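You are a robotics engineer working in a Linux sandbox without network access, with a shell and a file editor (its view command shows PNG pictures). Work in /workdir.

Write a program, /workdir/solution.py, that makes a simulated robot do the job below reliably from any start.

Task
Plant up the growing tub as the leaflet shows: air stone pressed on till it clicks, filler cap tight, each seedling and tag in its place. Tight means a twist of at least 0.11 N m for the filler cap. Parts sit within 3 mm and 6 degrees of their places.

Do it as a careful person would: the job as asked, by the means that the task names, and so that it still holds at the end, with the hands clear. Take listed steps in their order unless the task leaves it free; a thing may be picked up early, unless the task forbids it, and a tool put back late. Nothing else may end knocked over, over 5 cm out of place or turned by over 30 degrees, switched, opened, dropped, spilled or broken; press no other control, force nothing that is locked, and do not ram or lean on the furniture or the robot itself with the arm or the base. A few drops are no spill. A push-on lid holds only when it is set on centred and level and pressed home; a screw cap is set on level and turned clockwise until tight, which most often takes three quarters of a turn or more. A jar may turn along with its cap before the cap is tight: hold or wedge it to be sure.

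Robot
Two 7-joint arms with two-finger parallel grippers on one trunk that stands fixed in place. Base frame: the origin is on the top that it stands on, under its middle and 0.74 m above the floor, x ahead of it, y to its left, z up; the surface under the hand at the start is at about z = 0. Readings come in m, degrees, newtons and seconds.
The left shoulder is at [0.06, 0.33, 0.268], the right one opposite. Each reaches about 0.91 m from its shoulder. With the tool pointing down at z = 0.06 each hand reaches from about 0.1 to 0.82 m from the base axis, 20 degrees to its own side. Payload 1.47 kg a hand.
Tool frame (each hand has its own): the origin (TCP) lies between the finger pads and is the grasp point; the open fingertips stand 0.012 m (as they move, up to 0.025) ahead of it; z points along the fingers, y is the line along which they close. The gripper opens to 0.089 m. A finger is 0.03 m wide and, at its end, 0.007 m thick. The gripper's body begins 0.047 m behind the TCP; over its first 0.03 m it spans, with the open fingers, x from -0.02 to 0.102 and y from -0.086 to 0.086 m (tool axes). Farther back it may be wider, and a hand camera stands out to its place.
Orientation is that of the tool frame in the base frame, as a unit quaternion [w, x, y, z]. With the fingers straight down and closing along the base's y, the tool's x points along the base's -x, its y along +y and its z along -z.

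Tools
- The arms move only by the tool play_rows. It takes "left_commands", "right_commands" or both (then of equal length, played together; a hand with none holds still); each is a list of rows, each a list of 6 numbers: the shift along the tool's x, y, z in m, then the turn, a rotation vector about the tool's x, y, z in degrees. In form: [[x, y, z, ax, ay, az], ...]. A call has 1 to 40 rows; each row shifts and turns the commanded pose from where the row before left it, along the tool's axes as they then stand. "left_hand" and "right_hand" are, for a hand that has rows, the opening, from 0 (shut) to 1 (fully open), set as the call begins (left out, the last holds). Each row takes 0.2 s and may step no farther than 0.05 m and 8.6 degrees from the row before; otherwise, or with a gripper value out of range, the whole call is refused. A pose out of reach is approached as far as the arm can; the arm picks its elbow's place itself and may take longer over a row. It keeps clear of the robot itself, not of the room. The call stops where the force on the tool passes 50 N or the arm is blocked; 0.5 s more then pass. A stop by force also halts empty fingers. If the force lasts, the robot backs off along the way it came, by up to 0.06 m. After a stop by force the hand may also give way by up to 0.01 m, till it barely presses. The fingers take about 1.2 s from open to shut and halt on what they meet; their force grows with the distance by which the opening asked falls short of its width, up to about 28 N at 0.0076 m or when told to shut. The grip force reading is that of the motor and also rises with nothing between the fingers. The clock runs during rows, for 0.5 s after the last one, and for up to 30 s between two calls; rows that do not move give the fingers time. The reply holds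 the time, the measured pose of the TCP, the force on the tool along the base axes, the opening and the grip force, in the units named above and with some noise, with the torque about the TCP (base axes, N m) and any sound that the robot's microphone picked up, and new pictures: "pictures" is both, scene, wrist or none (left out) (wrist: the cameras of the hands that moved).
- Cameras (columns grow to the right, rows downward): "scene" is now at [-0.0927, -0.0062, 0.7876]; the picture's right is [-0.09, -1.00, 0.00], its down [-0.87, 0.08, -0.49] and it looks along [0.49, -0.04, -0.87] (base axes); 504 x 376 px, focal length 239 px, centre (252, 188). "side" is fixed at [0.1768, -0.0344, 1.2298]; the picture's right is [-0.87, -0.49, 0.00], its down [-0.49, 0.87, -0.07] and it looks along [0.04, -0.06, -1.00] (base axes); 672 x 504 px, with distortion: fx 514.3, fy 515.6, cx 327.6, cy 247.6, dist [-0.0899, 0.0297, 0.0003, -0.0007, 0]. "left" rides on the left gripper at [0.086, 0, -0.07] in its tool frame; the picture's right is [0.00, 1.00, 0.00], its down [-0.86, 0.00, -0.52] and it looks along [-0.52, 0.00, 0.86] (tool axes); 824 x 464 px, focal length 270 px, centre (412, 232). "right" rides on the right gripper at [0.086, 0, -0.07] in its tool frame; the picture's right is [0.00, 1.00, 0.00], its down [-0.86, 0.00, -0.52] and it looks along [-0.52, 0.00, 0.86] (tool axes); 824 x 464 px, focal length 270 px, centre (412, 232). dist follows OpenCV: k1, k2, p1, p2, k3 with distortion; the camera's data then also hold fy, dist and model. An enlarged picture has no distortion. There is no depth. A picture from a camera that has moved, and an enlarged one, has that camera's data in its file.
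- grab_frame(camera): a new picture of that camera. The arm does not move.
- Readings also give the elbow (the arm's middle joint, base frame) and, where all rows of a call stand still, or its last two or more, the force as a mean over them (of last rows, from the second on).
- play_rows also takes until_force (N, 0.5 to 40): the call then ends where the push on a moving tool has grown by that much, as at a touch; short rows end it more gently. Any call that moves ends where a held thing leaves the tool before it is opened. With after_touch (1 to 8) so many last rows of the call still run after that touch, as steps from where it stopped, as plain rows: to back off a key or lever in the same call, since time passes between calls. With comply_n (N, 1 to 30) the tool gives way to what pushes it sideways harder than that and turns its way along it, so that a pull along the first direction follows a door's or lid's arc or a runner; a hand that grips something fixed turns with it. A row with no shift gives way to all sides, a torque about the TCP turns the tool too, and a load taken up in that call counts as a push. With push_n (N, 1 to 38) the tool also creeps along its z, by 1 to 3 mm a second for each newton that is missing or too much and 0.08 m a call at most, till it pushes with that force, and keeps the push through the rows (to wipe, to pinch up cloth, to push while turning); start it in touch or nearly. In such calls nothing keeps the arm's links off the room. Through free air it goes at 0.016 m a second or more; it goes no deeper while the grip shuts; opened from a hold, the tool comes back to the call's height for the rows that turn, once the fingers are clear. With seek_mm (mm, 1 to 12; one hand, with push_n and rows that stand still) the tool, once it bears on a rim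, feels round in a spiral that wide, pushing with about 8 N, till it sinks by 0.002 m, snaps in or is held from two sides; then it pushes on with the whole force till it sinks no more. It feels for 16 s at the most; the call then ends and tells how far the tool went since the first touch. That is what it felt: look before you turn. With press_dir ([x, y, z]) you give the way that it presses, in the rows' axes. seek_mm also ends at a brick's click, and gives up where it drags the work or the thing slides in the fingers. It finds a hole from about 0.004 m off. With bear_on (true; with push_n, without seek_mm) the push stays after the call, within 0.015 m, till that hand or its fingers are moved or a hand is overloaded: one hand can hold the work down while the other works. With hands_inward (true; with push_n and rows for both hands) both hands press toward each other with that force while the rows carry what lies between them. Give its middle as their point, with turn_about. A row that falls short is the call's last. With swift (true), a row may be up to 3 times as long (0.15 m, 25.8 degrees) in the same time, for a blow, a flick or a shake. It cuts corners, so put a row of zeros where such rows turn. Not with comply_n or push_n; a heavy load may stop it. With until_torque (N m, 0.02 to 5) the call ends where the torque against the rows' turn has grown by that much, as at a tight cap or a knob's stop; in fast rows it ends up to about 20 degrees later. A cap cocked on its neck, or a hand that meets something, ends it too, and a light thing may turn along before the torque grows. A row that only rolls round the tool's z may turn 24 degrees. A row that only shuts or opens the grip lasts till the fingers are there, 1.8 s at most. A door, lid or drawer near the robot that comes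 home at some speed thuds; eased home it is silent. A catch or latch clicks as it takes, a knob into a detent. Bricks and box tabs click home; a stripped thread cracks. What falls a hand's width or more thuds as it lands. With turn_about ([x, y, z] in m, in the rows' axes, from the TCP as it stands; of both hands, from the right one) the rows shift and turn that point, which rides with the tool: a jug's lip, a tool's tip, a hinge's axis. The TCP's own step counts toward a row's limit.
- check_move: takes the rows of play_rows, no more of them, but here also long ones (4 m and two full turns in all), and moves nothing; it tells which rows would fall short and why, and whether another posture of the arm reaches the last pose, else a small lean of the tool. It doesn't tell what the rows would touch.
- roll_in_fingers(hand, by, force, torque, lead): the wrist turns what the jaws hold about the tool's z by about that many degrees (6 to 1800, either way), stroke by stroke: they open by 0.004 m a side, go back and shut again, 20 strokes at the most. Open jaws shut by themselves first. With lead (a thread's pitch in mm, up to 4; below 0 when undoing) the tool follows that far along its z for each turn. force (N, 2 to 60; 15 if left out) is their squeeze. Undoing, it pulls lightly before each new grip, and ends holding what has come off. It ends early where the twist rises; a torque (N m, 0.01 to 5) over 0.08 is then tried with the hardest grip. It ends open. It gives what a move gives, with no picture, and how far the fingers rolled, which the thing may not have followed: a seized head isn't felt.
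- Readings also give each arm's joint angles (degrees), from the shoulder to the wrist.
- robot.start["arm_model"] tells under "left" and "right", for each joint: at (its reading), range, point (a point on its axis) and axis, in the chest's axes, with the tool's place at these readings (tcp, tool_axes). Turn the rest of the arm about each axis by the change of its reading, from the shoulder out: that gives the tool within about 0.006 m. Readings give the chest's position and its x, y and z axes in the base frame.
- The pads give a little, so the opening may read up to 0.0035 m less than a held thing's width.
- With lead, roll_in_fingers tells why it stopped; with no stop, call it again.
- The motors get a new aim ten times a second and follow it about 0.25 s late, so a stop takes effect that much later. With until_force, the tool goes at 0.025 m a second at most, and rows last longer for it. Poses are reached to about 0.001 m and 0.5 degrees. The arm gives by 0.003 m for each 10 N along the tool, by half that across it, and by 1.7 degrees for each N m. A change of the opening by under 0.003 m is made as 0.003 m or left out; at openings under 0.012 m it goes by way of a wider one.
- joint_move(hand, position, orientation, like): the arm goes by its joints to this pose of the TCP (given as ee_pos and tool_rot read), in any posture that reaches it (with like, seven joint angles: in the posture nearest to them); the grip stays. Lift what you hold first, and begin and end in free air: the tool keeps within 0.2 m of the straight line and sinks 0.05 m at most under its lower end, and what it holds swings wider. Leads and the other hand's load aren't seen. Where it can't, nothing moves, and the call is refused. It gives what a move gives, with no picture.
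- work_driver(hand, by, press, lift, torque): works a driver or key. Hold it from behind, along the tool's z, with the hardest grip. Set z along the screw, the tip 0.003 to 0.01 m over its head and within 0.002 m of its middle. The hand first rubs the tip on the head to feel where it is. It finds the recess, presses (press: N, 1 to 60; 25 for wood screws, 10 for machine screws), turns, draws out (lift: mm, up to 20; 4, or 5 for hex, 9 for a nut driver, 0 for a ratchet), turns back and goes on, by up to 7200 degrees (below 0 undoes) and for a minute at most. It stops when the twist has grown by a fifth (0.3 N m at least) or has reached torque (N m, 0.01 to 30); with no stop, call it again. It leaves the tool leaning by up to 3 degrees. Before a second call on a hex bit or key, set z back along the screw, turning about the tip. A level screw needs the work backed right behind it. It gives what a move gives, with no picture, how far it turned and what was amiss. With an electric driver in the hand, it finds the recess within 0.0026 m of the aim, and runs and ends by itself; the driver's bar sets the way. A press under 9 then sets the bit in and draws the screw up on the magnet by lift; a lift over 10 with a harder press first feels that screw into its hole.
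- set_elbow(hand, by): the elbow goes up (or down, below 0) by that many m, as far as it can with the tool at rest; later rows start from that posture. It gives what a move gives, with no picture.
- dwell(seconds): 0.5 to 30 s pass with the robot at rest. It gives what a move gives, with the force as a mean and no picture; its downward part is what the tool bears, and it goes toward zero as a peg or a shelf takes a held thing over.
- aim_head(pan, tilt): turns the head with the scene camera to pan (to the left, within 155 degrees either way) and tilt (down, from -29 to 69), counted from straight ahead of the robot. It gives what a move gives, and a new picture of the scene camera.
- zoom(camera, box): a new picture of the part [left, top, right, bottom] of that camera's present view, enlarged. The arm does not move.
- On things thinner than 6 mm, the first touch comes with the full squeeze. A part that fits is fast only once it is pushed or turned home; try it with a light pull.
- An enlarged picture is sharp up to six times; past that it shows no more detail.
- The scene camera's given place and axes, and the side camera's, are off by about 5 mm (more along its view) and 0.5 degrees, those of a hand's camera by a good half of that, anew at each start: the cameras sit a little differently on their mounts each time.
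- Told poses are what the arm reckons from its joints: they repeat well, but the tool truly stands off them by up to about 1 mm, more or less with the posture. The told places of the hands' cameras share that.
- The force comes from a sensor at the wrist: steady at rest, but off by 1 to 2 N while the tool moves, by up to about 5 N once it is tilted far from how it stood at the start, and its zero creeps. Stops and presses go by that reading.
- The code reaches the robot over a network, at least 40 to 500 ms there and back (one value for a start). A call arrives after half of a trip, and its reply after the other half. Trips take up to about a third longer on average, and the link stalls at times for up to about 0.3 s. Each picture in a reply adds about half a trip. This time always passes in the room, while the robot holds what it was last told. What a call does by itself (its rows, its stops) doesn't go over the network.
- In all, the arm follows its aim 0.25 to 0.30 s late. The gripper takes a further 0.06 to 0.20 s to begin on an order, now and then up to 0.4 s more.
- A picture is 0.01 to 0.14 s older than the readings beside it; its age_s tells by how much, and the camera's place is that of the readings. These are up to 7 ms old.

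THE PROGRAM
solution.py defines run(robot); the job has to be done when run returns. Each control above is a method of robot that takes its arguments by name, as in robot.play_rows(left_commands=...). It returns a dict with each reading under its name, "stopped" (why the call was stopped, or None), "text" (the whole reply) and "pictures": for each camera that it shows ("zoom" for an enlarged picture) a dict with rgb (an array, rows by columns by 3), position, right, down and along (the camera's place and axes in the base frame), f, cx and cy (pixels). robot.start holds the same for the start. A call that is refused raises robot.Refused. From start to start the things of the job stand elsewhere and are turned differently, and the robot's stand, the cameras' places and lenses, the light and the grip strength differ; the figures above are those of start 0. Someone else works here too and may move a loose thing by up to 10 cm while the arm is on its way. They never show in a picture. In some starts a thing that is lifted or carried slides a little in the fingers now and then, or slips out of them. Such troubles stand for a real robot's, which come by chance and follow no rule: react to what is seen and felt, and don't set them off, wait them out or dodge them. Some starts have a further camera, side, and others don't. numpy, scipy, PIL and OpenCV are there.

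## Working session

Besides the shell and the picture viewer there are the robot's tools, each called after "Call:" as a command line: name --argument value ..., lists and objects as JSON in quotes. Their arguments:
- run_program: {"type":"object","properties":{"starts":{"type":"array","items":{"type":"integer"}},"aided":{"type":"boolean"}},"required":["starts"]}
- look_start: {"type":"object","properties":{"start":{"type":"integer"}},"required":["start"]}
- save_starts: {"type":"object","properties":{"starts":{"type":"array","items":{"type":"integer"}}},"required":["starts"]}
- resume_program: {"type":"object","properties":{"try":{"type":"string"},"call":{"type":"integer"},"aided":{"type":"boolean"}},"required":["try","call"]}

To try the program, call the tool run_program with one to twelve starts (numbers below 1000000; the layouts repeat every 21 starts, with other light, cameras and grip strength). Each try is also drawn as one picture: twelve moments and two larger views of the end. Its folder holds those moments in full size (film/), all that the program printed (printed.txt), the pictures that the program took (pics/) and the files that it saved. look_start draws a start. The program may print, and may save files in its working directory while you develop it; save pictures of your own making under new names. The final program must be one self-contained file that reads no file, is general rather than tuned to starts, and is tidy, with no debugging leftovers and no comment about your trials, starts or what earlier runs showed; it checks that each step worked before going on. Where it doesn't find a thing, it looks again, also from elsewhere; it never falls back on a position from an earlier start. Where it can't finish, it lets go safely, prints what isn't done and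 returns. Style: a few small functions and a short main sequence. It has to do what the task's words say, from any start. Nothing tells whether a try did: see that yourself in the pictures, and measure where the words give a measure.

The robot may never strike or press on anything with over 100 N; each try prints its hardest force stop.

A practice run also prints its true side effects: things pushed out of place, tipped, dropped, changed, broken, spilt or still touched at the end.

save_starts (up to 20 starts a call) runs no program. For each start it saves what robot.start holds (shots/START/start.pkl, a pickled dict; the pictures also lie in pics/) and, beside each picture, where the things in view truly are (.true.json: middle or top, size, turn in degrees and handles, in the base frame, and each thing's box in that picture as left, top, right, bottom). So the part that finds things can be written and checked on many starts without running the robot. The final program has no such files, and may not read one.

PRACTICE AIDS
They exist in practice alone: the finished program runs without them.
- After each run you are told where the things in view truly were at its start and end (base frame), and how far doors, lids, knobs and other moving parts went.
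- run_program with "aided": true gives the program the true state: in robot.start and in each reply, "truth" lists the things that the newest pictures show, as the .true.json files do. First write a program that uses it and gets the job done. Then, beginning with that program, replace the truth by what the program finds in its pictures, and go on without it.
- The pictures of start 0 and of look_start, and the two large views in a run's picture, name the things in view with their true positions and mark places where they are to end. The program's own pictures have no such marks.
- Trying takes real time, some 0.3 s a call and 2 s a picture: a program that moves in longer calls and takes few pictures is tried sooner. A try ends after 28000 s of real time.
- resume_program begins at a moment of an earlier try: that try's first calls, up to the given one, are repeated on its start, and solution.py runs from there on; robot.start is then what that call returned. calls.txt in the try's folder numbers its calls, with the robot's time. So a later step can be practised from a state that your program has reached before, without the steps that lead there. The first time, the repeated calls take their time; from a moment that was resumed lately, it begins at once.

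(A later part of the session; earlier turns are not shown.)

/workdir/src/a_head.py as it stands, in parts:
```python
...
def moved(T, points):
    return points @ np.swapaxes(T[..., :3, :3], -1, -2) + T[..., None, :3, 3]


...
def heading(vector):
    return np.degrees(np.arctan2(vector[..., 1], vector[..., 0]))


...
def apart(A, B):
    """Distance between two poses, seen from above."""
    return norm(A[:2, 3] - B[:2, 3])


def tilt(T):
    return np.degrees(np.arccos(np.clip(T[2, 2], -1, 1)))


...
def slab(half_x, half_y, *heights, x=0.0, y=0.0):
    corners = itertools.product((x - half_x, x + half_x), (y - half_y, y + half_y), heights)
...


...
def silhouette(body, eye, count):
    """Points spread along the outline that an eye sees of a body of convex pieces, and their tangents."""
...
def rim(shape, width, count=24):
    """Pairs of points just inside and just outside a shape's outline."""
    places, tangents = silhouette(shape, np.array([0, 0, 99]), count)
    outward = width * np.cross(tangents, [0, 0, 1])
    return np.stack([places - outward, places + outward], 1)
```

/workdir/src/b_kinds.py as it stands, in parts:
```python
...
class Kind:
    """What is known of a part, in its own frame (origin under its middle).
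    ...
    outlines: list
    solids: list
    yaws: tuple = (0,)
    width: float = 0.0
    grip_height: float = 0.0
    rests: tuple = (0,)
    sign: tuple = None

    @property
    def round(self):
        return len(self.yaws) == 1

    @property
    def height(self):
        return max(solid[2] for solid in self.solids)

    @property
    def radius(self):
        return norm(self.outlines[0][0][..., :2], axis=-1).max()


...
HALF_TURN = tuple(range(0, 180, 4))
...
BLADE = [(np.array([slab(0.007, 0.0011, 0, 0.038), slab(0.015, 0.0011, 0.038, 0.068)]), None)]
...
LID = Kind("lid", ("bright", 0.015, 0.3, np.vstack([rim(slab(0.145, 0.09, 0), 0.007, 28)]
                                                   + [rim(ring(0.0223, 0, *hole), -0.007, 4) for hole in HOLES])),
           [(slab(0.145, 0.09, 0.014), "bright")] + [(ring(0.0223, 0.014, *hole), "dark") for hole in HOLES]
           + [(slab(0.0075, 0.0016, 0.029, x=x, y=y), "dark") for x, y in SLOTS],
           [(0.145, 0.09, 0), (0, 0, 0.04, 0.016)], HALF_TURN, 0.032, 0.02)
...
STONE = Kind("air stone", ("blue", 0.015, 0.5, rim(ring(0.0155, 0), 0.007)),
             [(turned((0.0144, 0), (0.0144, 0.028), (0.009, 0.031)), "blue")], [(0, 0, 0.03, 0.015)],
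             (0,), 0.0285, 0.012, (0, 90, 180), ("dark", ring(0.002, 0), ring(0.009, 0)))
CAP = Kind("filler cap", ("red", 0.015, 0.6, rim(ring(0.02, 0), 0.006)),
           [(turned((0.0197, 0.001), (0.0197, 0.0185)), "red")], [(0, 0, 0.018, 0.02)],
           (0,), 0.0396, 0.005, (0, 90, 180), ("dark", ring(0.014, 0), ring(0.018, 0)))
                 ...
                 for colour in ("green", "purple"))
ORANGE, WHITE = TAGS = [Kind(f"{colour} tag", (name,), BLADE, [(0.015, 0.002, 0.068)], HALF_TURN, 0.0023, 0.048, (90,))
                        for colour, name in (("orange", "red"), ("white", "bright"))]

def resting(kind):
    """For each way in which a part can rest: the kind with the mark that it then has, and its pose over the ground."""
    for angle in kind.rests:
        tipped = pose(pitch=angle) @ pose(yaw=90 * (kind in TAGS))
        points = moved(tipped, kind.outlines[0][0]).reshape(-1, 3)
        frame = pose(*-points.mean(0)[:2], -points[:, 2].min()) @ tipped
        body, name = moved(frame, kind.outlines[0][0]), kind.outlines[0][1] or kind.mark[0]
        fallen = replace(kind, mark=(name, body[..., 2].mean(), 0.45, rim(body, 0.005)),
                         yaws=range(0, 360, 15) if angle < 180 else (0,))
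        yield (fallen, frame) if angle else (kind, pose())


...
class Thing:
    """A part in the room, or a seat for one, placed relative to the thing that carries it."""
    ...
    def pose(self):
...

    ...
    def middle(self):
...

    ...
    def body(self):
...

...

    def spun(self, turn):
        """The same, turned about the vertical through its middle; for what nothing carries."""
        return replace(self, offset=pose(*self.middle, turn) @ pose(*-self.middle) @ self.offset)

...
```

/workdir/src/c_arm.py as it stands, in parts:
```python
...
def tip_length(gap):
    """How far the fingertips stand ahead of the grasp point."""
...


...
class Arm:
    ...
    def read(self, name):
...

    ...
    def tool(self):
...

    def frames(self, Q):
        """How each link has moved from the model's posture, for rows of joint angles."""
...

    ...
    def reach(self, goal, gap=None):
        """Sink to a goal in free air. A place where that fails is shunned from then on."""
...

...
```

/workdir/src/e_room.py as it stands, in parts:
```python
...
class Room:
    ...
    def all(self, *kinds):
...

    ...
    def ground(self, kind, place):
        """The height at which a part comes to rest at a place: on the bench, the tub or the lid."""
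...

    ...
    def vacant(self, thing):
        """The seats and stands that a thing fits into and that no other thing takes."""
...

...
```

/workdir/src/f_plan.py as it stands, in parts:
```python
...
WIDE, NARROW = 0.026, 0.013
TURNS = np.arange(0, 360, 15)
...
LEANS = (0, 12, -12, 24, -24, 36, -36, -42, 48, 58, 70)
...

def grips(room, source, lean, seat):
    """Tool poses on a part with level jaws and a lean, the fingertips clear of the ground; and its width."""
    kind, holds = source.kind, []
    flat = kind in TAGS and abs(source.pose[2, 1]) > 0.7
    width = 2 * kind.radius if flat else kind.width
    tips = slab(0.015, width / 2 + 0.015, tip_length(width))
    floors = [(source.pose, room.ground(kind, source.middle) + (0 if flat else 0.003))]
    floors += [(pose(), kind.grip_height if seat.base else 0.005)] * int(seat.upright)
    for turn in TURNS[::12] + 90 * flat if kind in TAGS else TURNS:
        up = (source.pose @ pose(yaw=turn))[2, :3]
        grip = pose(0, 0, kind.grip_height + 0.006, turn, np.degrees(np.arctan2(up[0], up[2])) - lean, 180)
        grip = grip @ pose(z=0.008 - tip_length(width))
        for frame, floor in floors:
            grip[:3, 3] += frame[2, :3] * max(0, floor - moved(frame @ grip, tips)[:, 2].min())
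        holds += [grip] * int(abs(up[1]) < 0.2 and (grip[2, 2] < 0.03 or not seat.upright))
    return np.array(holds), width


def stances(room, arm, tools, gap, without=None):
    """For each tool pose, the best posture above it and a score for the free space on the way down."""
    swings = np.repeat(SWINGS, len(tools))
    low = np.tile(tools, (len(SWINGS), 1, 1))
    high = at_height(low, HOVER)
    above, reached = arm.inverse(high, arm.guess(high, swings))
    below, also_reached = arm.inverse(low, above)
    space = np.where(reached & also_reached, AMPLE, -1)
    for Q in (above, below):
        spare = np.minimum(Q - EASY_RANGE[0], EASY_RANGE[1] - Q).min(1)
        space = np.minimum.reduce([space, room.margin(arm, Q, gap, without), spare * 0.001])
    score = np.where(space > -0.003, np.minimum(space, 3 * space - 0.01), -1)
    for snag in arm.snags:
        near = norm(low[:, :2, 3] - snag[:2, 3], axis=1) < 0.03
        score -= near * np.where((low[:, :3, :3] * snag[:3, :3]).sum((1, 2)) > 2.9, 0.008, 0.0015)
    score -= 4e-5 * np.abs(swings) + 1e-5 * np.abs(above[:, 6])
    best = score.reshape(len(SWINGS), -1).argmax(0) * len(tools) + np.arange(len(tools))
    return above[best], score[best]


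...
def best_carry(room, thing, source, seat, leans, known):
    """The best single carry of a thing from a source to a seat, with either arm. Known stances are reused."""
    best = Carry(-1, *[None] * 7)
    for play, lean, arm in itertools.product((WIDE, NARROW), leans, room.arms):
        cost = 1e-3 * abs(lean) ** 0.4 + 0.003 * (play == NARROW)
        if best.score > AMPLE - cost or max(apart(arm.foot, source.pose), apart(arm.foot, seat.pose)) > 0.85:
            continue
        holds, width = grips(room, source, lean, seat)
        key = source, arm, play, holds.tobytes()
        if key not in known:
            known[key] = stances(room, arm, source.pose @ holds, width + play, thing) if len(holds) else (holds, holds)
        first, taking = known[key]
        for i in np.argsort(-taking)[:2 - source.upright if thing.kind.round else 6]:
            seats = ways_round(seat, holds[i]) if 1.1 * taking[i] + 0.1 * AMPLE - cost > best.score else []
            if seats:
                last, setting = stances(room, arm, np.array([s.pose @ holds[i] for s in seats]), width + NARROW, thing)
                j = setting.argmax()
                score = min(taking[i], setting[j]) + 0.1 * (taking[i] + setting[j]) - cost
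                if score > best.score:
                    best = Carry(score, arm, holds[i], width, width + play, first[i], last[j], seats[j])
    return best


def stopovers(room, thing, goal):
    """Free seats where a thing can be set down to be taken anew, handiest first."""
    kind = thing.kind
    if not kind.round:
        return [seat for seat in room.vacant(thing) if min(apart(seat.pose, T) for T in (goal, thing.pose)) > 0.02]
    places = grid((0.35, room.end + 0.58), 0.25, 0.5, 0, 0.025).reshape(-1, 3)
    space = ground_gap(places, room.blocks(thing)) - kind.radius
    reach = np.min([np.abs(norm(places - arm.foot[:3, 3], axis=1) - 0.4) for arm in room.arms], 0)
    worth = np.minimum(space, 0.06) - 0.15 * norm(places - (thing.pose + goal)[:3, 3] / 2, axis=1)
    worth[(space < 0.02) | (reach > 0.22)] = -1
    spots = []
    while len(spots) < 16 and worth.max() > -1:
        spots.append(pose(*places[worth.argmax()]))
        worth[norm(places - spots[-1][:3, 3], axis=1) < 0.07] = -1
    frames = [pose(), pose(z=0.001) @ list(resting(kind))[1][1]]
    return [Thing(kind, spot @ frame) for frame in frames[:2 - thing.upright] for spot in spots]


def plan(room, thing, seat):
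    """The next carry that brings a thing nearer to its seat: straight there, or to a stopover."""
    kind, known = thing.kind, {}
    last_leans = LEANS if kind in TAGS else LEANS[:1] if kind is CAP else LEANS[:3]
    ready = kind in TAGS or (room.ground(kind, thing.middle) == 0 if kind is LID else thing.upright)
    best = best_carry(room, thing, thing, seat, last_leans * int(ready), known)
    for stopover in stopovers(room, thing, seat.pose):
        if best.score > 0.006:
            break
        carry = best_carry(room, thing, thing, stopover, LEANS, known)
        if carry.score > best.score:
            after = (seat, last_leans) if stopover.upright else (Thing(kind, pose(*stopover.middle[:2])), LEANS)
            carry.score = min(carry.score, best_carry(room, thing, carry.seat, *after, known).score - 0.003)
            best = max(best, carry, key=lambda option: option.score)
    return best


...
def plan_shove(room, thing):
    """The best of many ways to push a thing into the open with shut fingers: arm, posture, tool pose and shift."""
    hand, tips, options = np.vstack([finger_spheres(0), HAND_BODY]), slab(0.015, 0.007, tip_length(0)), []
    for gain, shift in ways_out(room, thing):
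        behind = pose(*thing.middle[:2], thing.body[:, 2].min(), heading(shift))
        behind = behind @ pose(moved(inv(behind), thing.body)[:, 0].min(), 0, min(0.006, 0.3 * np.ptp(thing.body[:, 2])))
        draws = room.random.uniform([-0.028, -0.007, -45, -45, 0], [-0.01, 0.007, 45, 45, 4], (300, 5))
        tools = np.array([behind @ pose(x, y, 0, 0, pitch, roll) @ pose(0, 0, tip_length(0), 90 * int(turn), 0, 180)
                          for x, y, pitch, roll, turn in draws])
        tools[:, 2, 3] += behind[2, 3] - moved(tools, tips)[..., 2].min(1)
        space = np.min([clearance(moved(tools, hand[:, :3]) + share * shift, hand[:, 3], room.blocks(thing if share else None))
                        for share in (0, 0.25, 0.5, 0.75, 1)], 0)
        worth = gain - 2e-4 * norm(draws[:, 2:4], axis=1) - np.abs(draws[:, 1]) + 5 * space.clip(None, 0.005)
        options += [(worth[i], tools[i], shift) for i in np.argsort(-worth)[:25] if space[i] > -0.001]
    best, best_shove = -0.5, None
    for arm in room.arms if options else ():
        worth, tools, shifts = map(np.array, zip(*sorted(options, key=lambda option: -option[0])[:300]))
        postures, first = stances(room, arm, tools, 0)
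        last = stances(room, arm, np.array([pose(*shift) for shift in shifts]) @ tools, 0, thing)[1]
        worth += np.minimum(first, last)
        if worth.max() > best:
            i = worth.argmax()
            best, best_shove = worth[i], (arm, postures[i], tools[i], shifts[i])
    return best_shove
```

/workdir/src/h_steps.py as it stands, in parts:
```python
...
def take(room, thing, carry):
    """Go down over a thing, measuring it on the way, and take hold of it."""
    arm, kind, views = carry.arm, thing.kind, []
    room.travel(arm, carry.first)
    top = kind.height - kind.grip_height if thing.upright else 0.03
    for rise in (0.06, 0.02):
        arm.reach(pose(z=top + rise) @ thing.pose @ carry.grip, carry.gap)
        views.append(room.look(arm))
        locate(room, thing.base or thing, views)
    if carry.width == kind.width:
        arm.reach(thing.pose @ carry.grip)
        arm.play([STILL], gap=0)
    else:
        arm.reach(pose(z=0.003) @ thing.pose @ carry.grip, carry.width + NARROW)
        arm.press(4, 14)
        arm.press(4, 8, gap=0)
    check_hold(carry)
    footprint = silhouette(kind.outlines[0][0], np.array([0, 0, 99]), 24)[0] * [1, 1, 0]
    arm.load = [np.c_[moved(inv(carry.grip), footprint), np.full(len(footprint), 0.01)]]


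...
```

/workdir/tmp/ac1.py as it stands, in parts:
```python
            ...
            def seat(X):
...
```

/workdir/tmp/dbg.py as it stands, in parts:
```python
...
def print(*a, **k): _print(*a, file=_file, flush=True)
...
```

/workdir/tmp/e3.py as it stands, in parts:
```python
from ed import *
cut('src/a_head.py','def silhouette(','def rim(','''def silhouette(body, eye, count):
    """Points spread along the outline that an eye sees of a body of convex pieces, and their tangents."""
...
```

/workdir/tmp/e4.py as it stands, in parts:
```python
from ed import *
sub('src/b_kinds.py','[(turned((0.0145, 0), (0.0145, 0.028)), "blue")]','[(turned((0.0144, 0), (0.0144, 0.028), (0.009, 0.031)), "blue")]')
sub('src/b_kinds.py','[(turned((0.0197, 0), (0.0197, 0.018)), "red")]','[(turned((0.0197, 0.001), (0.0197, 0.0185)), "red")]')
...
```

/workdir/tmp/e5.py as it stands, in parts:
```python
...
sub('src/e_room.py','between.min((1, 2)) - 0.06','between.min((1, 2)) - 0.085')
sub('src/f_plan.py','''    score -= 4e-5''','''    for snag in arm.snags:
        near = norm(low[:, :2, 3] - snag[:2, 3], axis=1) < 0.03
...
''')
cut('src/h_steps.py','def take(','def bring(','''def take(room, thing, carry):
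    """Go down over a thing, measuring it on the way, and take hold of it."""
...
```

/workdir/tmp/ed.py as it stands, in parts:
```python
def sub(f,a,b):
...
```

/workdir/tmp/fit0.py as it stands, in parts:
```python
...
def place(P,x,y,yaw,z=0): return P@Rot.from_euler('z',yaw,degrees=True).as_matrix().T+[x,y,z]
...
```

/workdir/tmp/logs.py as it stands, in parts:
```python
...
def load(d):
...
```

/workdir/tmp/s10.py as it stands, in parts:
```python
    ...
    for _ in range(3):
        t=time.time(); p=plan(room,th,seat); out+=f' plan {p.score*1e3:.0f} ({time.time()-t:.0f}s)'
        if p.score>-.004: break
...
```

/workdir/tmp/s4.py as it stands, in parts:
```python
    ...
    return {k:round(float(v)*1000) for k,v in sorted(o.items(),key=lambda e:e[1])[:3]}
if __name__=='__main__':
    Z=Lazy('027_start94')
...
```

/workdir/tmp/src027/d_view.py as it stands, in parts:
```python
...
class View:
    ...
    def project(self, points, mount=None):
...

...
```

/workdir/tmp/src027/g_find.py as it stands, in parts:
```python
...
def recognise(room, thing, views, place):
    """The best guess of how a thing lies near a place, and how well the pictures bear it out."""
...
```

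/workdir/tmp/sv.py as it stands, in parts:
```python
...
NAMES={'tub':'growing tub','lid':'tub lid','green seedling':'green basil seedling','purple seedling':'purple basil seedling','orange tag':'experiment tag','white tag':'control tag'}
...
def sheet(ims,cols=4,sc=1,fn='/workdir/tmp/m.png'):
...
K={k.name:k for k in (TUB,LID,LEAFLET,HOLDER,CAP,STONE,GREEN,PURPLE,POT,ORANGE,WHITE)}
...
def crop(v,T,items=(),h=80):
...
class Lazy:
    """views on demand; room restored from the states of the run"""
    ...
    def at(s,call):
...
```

View /workdir/tmp/m.png

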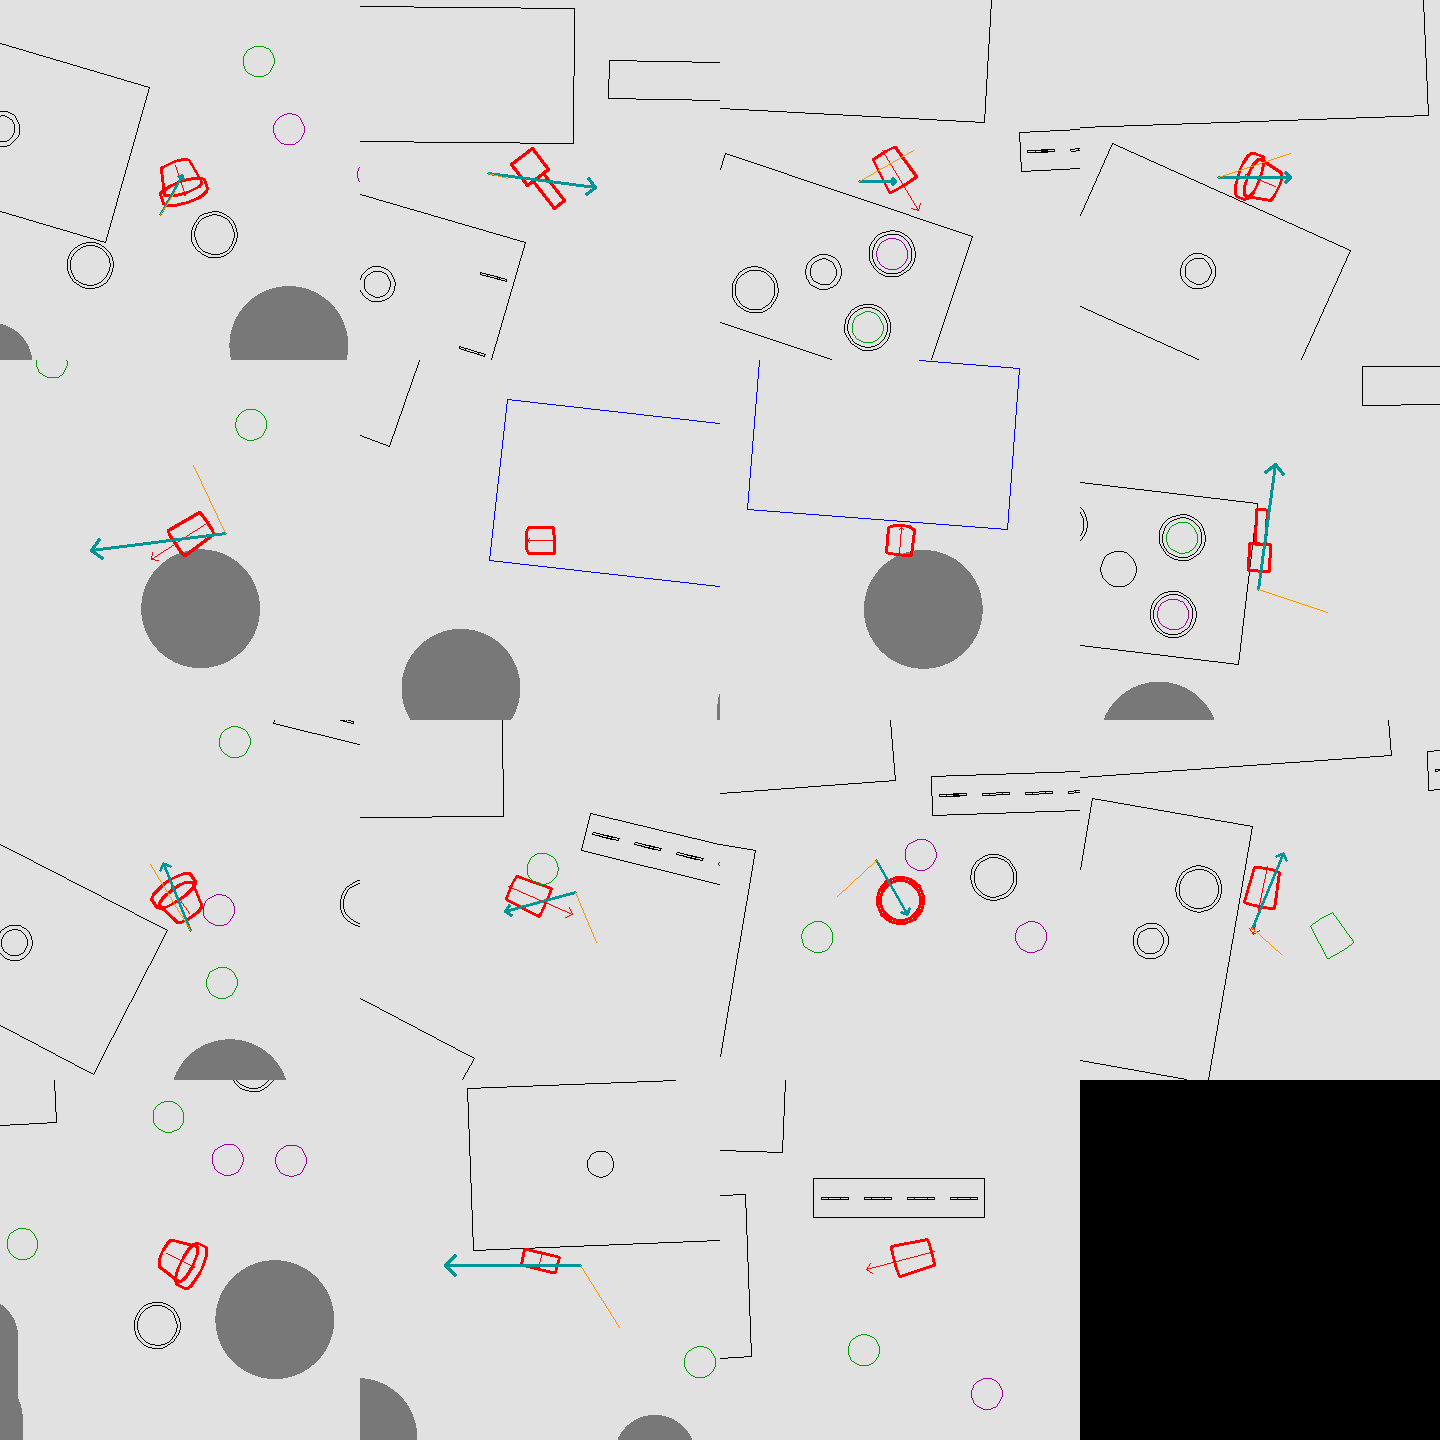

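```bash
cd /workdir; python3 - <<'E'
import sys; sys.path.insert(0,'tmp')
from ed import sub
sub('src/a_head.py','''    """Pairs of points just inside and just outside a shape's outline."""
    places, tangents = silhouette(shape, np.array([0, 0, 99]), count)
    outward = width * np.cross(tangents, [0, 0, 1])
    return np.stack([places - outward, places + outward], 1)
''','''    """Pairs of points just inside and just outside a shape's outline."""
    places, tangents = silhouette(shape, np.array([0, 0, 99]), count)
    outward = np.cross(tangents, [0, 0, 1])
    inside = places - min(width, np.ptp(places, axis=0)[:2].min() / 2) * outward
    return np.stack([inside, inside + 2 * width * outward], 1)
''')
sub('src/b_kinds.py','''ORANGE, WHITE = TAGS = [Kind(f"{colour} tag", (name,), BLADE, [(0.015, 0.002, 0.068)], HALF_TURN, 0.0023, 0.048, (90,))
                        for colour''','''ORANGE, WHITE = TAGS = [Kind(f"{colour} tag", (name, 0.053, 0.45, rim(slab(0.015, 0.0011, 0), 0.006)), BLADE,
                             [(0.015, 0.002, 0.068)], HALF_TURN, 0.0023, 0.048, (0, 90, 78))
                        for colour''')
sub('src/b_kinds.py',"pose(yaw=90 * (kind in TAGS))","pose(yaw=90 * (kind in TAGS and angle == 90))")
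s=open('src/f_plan.py').read()
a=s.index("def grips("); b=s.index("def stances(")
s=s[:a]+'''def grips(room, source, lean, seat):
    """Tool poses on a part with level jaws and a lean, the fingertips clear of the ground; and its width."""
    kind, holds = source.kind, []
    width = 2 * kind.radius if source.flat else kind.width
    tips = slab(0.015, width / 2 + 0.015, tip_length(width))
    floors = [(source.pose, room.ground(kind, source.middle) + (0 if source.flat else 0.003))]
    floors += [(pose(), kind.grip_height if seat.base else 0.005)] * int(seat.upright)
    for turn in TURNS[::12] + 90 * source.flat if kind in TAGS else TURNS:
        up = (source.pose @ pose(yaw=turn))[2, :3]
        grip = pose(0, 0, kind.grip_height + 0.006, turn, np.degrees(np.arctan2(up[0], up[2])) - lean, 180)
        grip = grip @ pose(z=0.008 - tip_length(width))
        for frame, floor in floors:
            grip[:3, 3] += frame[2, :3] * max(0, floor - moved(frame @ grip, tips)[:, 2].min())
        holds += [grip] * int(abs(up[1]) < 0.2 and (grip[2, 2] < 0.03 or not seat.upright))
    return np.array(holds), width


def end_grips(room, source, lean, seat):
    """The same for a cylinder that lies on its side and is taken by its two ends."""
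    kind = source.kind
    centre = pose(*source.middle, heading(source.pose[:3, 2]))
    holds = [inv(source.pose) @ centre @ pose(0, 0, 0, turn, -lean, 180) @ pose(0.006, 0, -tip_length(kind.height))
             for turn in (90, -90) if kind in (STONE, CAP) and abs(source.pose[2, 2]) < 0.2 and not seat.upright]
    return np.array(holds), kind.height


'''+s[b:]
open('src/f_plan.py','w').write(s)
sub('src/f_plan.py','''    for play, lean, arm in itertools.product((WIDE, NARROW), leans, room.arms):
        cost = 1e-3 * abs(lean) ** 0.4 + 0.003 * (play == NARROW)''','''    for style, play, lean, arm in itertools.product((grips, end_grips), (WIDE, NARROW), leans, room.arms):
        cost = 1e-3 * abs(lean) ** 0.4 + 0.003 * (play == NARROW) + 0.003 * (style is end_grips)''')
sub('src/f_plan.py',"holds, width = grips(room","holds, width = style(room")
sub('src/f_plan.py','''    kind = thing.kind
    if not kind.round:
        return [seat for seat in room.vacant(thing) if min(apart(seat.pose, T) for T in (goal, thing.pose)) > 0.02]
''','''    kind = thing.kind
    stands = [seat for seat in room.vacant(thing) if min(apart(seat.pose, T) for T in (goal, thing.pose)) > 0.02]
    if not (kind.round or thing.flat):
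        return stands
''')
sub('src/f_plan.py','''    frames = [pose(), pose(z=0.001) @ list(resting(kind))[1][1]]
    return [Thing(kind, spot @ frame) for frame in frames[:2 - thing.upright] for spot in spots]
''','''    standing = stands if thing.flat else [Thing(kind, spot) for spot in spots]
    lying = pose(z=0.001) @ list(resting(kind))[1][1]
    return standing + [Thing(kind, spot @ lying) for spot in spots if not thing.upright]
''')
sub('src/f_plan.py',"after = (seat, last_leans) if stopover.upright else (Thing(kind, pose(*stopover.middle[:2])), LEANS)",
"righted = Thing(kind, pose(*stopover.middle[:2]))\n            after = (seat, last_leans) if stopover.upright or kind in TAGS else (righted, LEANS)")
sub('src/b_kinds.py','''    def spun(self''','''    @property
    def flat(self):
        return self.kind in TAGS and abs(self.pose[2, 1]) > 0.7

    def spun(self''')
sub('src/f_plan.py',"worth = gain - 2e-4 * norm(draws[:, 2:4], axis=1) -","worth = gain - 2e-4 * (norm(draws[:, 2:4], axis=1) + draws[:, 2].clip(0)) -")
sub('src/h_steps.py',"    if carry.width == kind.width:\n        arm.reach(thing","    if not thing.flat:\n        arm.reach(thing")
E
cat > tmp/mkid.py <<'E'
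# collect identify cases: views, state, truth
import sys,re; sys.path.insert(0,'/workdir/tmp')
from s4 import *
out=[]
for d in sorted(glob.glob('/workdir/runs/027*')):
    d=d.split('/')[-1]; Z=Lazy(d); seen=[]
    for l in open(f'/workdir/runs/{d}/notes.txt'):
        m=re.match(r'\[(\d+)\] identify (.*) d=.* (\S+) (\d+) (.*)$',l)
        if not m or int(m[4])<3: continue
        n,name,score,nv=int(m[1]),m[2],float(m[3]),int(m[4])
        ix=sorted(i for i in Z.ix['left']+Z.ix['right'] if i<=n)[-nv:]
        room=Z.at(n); v=Z(ix[-1]); place=(v.tool@pose(-.04))[:3,3]
        note=[x for x in Z.N if x[0]==n and x[1]=='identify'][-1]
        k=min((k for k,t in enumerate(room.things) if t.kind.name==name),key=lambda k:norm(room.things[k].pose-note[3]))
        others=[t for j,t in enumerate(room.things) if j!=k and t.kind.name==name and not t.away]
        X={tuple(np.round(t['centre'],2)):t for i in ix for t in Z.L[i][2]['truth'] if t['name']==NAMES.get(name,name)}.values()
        X=[t for t in X if all(norm(o.middle-t['centre'])>.012 for o in others) and np.abs(place[:2]-t['centre'][:2]).max()<.11]
        t=min(X,key=lambda t:norm(place[:2]-t['centre'][:2])) if X else None
        key=(name,tuple(np.round(place[:2],2)),t and tuple(np.round(t['centre'],2)))
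        if key in seen: continue
        seen.append(key)
        err=norm((note[4]@pose(z=K[name].height/2))[:3,3]-t['centre']) if t else -1
        out.append(dict(d=d,n=n,k=k,name=name,ix=ix,place=place,t=t,score=score,err=err))
pickle.dump(out,open('/workdir/tmp/ids.pkl','wb'))
print(len(out),sum(c['t'] is not None for c in out))
for j,c in enumerate(out):
    if c['t'] and (c['score']<.85 or c['err']>.005): print(j,c['d'][-2:],c['n'],c['name'],c['score'],round(c['err']*1e3),c['t']['centre'],c['t']['tilt'],'off',(c['place'][:2]-c['t']['centre'][:2]).round(2))
print('negatives',[(j,c['name'][:4],c['score']) for j,c in enumerate(out) if not c['t'] and c['score']>.62])
E
python3 tmp/mkid.py
```

```text
292 171
3 55 604 net pot 0.93 52 [0.228, -0.204, 0.022] 74 off [0. 0.]
5 55 850 white tag 0.84 1 [0.417, -0.191, 0.001] 90 off [-0.03 -0.  ]
21 63 959 purple seedling 0.81 1 [0.42, -0.133, 0.017] 86 off [ 0. -0.]
43 63 1972 net pot 1.0 86 [0.381, 0.0, 0.081] 0 off [-0.08  0.03]
48 63 2182 orange tag 0.8 1 [0.453, -0.289, 0.046] 0 off [ 0. -0.]
50 63 2416 white tag 0.76 1 [0.457, -0.385, 0.046] 0 off [-0.  0.]
51 64 219 net pot 0.8 1 [0.444, -0.339, 0.022] 74 off [0. 0.]
52 64 240 net pot 0.74 1 [0.444, -0.339, 0.022] 74 off [-0.06 -0.05]
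54 64 282 net pot 0.72 2 [0.444, -0.339, 0.022] 74 off [-0.09 -0.  ]
57 64 365 net pot 0.84 1 [0.444, -0.339, 0.022] 74 off [0. 0.]
61 64 637 net pot 0.76 1 [0.444, -0.339, 0.022] 74 off [-0.06 -0.07]
62 64 718 net pot 0.86 116 [0.444, -0.339, 0.022] 74 off [-0.08 -0.01]
71 64 1202 green seedling 0.83 1 [0.356, -0.348, 0.105] 0 off [ 0. -0.]
82 65 630 net pot 0.94 109 [0.357, -0.243, 0.018] 0 off [-0.11 -0.03]
94 65 1421 net pot 1.0 86 [0.388, 0.124, 0.081] 0 off [ 0.01 -0.09]
101 66 230 lid 0.31 226 [0.39, -0.021, 0.067] 17 off [-0.   -0.02]
102 66 252 lid 0.32 47 [0.39, -0.021, 0.067] 17 off [0.   0.09]
104 66 295 lid 0.28 157 [0.39, -0.021, 0.067] 17 off [0.08 0.01]
105 66 317 lid 0.33 47 [0.39, -0.021, 0.067] 17 off [0.08 0.1 ]
106 66 339 lid 0.32 231 [0.394, -0.017, 0.068] 21 off [ 0.07 -0.06]
107 66 360 lid 0.33 229 [0.39, -0.017, 0.066] 17 off [-0.05 -0.08]
109 66 487 lid 0.31 239 [0.393, -0.007, 0.065] 16 off [-0.   -0.11]
110 66 508 lid 0.31 242 [0.393, -0.004, 0.065] 16 off [-0.08 -0.05]
111 66 529 lid 0.29 46 [0.394, -0.005, 0.064] 16 off [ 0.07 -0.01]
112 66 570 lid 0.35 243 [0.394, -0.004, 0.064] 16 off [-0.01 -0.04]
113 66 592 lid 0.32 234 [0.394, -0.004, 0.064] 16 off [-0.    0.07]
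114 66 635 lid 0.28 46 [0.394, -0.004, 0.064] 16 off [0.07 0.  ]
115 66 657 lid 0.42 243 [0.394, -0.004, 0.064] 16 off [-0.04  0.01]
116 66 679 lid 0.35 243 [0.394, -0.004, 0.064] 16 off [-0.05 -0.08]
117 66 701 lid 0.31 45 [0.394, -0.004, 0.064] 16 off [0.08 0.11]
118 66 765 lid 0.3 37 [0.394, -0.004, 0.064] 16 off [-0.    0.07]
120 66 830 lid 0.36 44 [0.396, 0.001, 0.064] 16 off [0.08 0.1 ]
121 66 851 lid 0.26 47 [0.396, 0.001, 0.064] 16 off [0.07 0.  ]
124 67 171 air stone 0.54 188 [0.226, 0.243, 0.021] 90 off [ 0.1 -0.1]
126 67 216 air stone 0.84 1 [0.226, 0.243, 0.021] 90 off [-0.04  0.05]
128 67 258 air stone 0.83 1 [0.226, 0.243, 0.021] 90 off [-0.04 -0.05]
130 67 302 air stone 0.79 1 [0.226, 0.243, 0.021] 90 off [0.03 0.06]
131 67 342 air stone 0.81 1 [0.226, 0.243, 0.021] 90 off [-0.  0.]
133 67 466 filler cap 0.49 61 [0.327, 0.211, 0.015] 0 off [0.01 0.03]
134 67 487 filler cap 0.89 177 [0.327, 0.211, 0.015] 0 off [-0.05 -0.07]
136 67 564 filler cap 0.33 129 [0.327, 0.211, 0.015] 0 off [ 0.01 -0.02]
162 68 1064 green seedling 0.81 0 [0.327, -0.192, 0.105] 0 off [0.   0.01]
164 68 1143 purple seedling 0.57 23 [0.44, -0.59, 0.017] 86 off [-0.06  0.  ]
165 68 1165 purple seedling 0.51 28 [0.44, -0.59, 0.017] 86 off [-0.02 -0.02]
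170 69 285 filler cap 0.49 6 [0.257, 0.128, 0.02] 90 off [ 0. -0.]
171 69 307 filler cap 0.88 166 [0.257, 0.128, 0.02] 90 off [ 0.11 -0.07]
180 69 1005 orange tag 0.81 1 [0.453, -0.327, 0.048] 11 off [0.   0.01]
182 69 1200 white tag 0.77 1 [0.456, -0.273, 0.046] 1 off [0. 0.]
184 70 145 air stone 0.74 1 [0.138, -0.304, 0.014] 90 off [ 0.01 -0.09]
188 70 231 air stone 0.72 11 [0.138, -0.304, 0.014] 90 off [-0.02  0.04]
190 70 293 air stone 0.62 48 [0.138, -0.304, 0.014] 90 off [-0.  0.]
192 70 336 air stone 0.81 0 [0.138, -0.304, 0.014] 90 off [-0.  -0.1]
193 70 378 air stone 0.68 3 [0.138, -0.304, 0.014] 90 off [0.02 0.07]
199 70 588 air stone 0.67 96 [0.138, -0.304, 0.014] 90 off [-0.01 -0.07]
207 70 1242 white tag 0.84 74 [0.29, -0.515, 0.013] 77 off [-0. -0.]
210 70 1307 white tag 0.55 138 [0.29, -0.515, 0.013] 77 off [-0.08  0.08]
211 70 1329 white tag 0.45 183 [0.29, -0.515, 0.013] 77 off [-0.01  0.1 ]
212 70 1350 white tag 0.56 154 [0.29, -0.515, 0.013] 77 off [-0.07  0.06]
214 70 1414 white tag 0.43 185 [0.29, -0.515, 0.013] 77 off [-0.01  0.07]
224 70 1769 white tag 0.52 151 [0.29, -0.515, 0.013] 77 off [-0.11  0.1 ]
232 71 593 net pot 0.84 1 [0.281, -0.272, 0.022] 74 off [ 0. -0.]
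246 71 1219 green seedling 0.83 1 [0.422, -0.334, 0.017] 86 off [ 0.07 -0.07]
249 71 1559 orange tag 0.86 44 [0.477, -0.233, 0.003] 93 off [-0.    0.03]
251 72 280 filler cap 0.77 174 [0.306, -0.004, 0.015] 180 off [-0.04 -0.05]
271 72 1403 orange tag 0.56 55 [0.291, -0.245, 0.034] 0 off [-0.03  0.01]
285 94 838 purple seedling 0.59 30 [0.307, -0.08, 0.017] 86 off [ 0.05 -0.03]
286 94 860 purple seedling 0.84 1 [0.307, -0.08, 0.017] 86 off [0.02 0.08]
289 94 925 purple seedling 0.41 7 [0.307, -0.08, 0.017] 86 off [-0.11  0.1 ]
negatives [(14, 'net ', 1.0), (47, 'purp', 0.72), (56, 'net ', 0.77), (60, 'net ', 0.77), (73, 'whit', 0.89), (79, 'net ', 1.0), (80, 'net ', 0.98), (87, 'purp', 0.97), (92, 'net ', 1.0), (93, 'gree', 1.06), (95, 'gree', 0.85), (137, 'fill', 0.79), (154, 'net ', 0.99), (156, 'net ', 0.99), (163, 'net ', 0.97), (168, 'purp', 0.64), (175, 'net ', 1.0), (178, 'oran', 0.84), (187, 'air ', 0.72), (201, 'net ', 1.0), (209, 'whit', 0.77), (235, 'gree', 0.64), (242, 'gree', 0.66), (247, 'oran', 0.95), (253, 'fill', 0.68), (255, 'fill', 0.91), (256, 'fill', 0.91), (258, 'net ', 0.95)]
```

```bash
cd /workdir; cat > tmp/ev.py <<'E'
import sys,re; sys.path.insert(0,'/workdir/tmp')
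from s4 import *
C=pickle.load(open('/workdir/tmp/ids.pkl','rb')); cache={}
def case(j):
    c=C[j]
    if c['d'] not in cache: cache.clear(); cache[c['d']]=Lazy(c['d'])
    Z=cache[c['d']]; room=Z.at(c['n']); th=room.things[c['k']]; th.away=True
    views=[Z(i) for i in c['ix']]
    return c,room,th,views,pose(*c['place'][:2],0.1)
if __name__=='__main__':
    ims=[]
    for j in map(int,sys.argv[1:]):
        c,room,th,views,place=case(j); t=time.time()
        score,g=recognise(room,th,views,place); T=c['t']
        print(j,c['name'],'was',c['score'],round(c['err']*1e3),'now',round(score,2),g and (g.middle.round(3).tolist(),round(tilt(g.pose)),'low',round(g.body[:,2].min()*1e3)),'err',round(norm(g.middle-T['centre'])*1e3) if T and g else None,T and T['tilt'],f'{time.time()-t:.0f}s',flush=True)
        if g:
            v=min(views,key=lambda v:norm(v.project(g.middle[None])[0]-[412,200])); h=200 if th.kind is LID else 60
            im=cv2.resize(crop(v,pose(*g.middle),[(g.kind.outlines,g.pose)],h),(200,200)); cv2.putText(im,str(j),(2,14),0,.5,(255,255,0)); ims.append(im)
    sheet(ims,7)
E
timeout 570 python3 tmp/ev.py 5 21 51 52 54 124 134 137 164 165 170 171 184 188 190 193 199 207 209 210 249 251 255 271 285 289
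```

```text
5 white tag was 0.84 1 now 0.84 ([0.417, -0.191, 0.001], 90, 'low', 0) err 1 90 2s
21 purple seedling was 0.81 1 now 0.81 ([0.421, -0.133, 0.017], 86, 'low', 0) err 1 86 5s
51 net pot was 0.8 1 now 0.81 ([0.444, -0.339, 0.022], 74, 'low', 0) err 1 74 7s
52 net pot was 0.74 1 now 0.73 ([0.445, -0.34, 0.022], 74, 'low', 0) err 1 74 15s
54 net pot was 0.72 2 now 0.73 ([0.445, -0.34, 0.022], 74, 'low', 0) err 2 74 19s
124 air stone was 0.54 188 now 0.61 ([0.379, 0.161, 0.014], 90, 'low', 0) err 174 90 13s
134 filler cap was 0.89 177 now 0.89 ([0.228, 0.084, 0.088], 152, 'low', 70) err 177 0 18s
137 filler cap was 0.79 -1000 now 0.67 ([0.228, 0.084, 0.089], 151, 'low', 71) err None None 5s
164 purple seedling was 0.57 23 now 0.84 ([0.438, -0.591, 0.017], 86, 'low', 0) err 2 86 6s
165 purple seedling was 0.51 28 now 0.62 ([0.455, -0.61, 0.017], 86, 'low', 0) err 25 86 17s
170 filler cap was 0.49 6 now 0.46 ([0.256, 0.128, 0.02], 90, 'low', 0) err 1 90 4s
171 filler cap was 0.88 166 now 0.89 ([0.323, -0.007, 0.088], 152, 'low', 71) err 166 90 17s
184 air stone was 0.74 1 now 0.74 ([0.138, -0.303, 0.012], 88, 'low', -2) err 2 90 13s
188 air stone was 0.72 11 now 0.73 ([0.139, -0.302, 0.02], 53, 'low', 0) err 7 90 10s
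190 air stone was 0.62 48 now 0.68 ([0.185, -0.296, 0.012], 42, 'low', -9) err 48 90 7s
193 air stone was 0.68 3 now 0.68 ([0.138, -0.3, 0.015], 0, 'low', 0) err 5 90 8s
199 air stone was 0.67 96 now 0.72 ([0.144, -0.4, 0.014], 90, 'low', 0) err 96 90 7s
207 white tag was 0.84 74 now 0.63 ([0.321, -0.437, 0.034], 0, 'low', 0) err 86 77 3s
209 white tag was 0.77 -1000 now 0.65 ([0.172, -0.434, 0.03], 15, 'low', -3) err None None 4s
210 white tag was 0.55 138 now 0.51 ([0.277, -0.419, 0.124], 10, 'low', 89) err 147 77 5s
249 orange tag was 0.86 44 now 0.85 ([0.443, -0.204, 0.001], 90, 'low', 0) err 44 93 1s
251 filler cap was 0.77 174 now 0.79 ([0.256, -0.178, 0.091], 145, 'low', 72) err 196 180 12s
255 filler cap was 0.91 -1000 now 0.89 ([0.256, -0.177, 0.091], 142, 'low', 72) err None None 8s
271 orange tag was 0.56 55 now 0.95 ([0.292, -0.243, 0.034], 0, 'low', 0) err 2 0 2s
285 purple seedling was 0.59 30 now 0.77 ([0.258, -0.166, 0.017], 86, 'low', 0) err 99 86 19s
289 purple seedling was 0.41 7 now 0.44 ([0.309, -0.005, 0.103], 67, 'low', 76) err 114 86 13s
```

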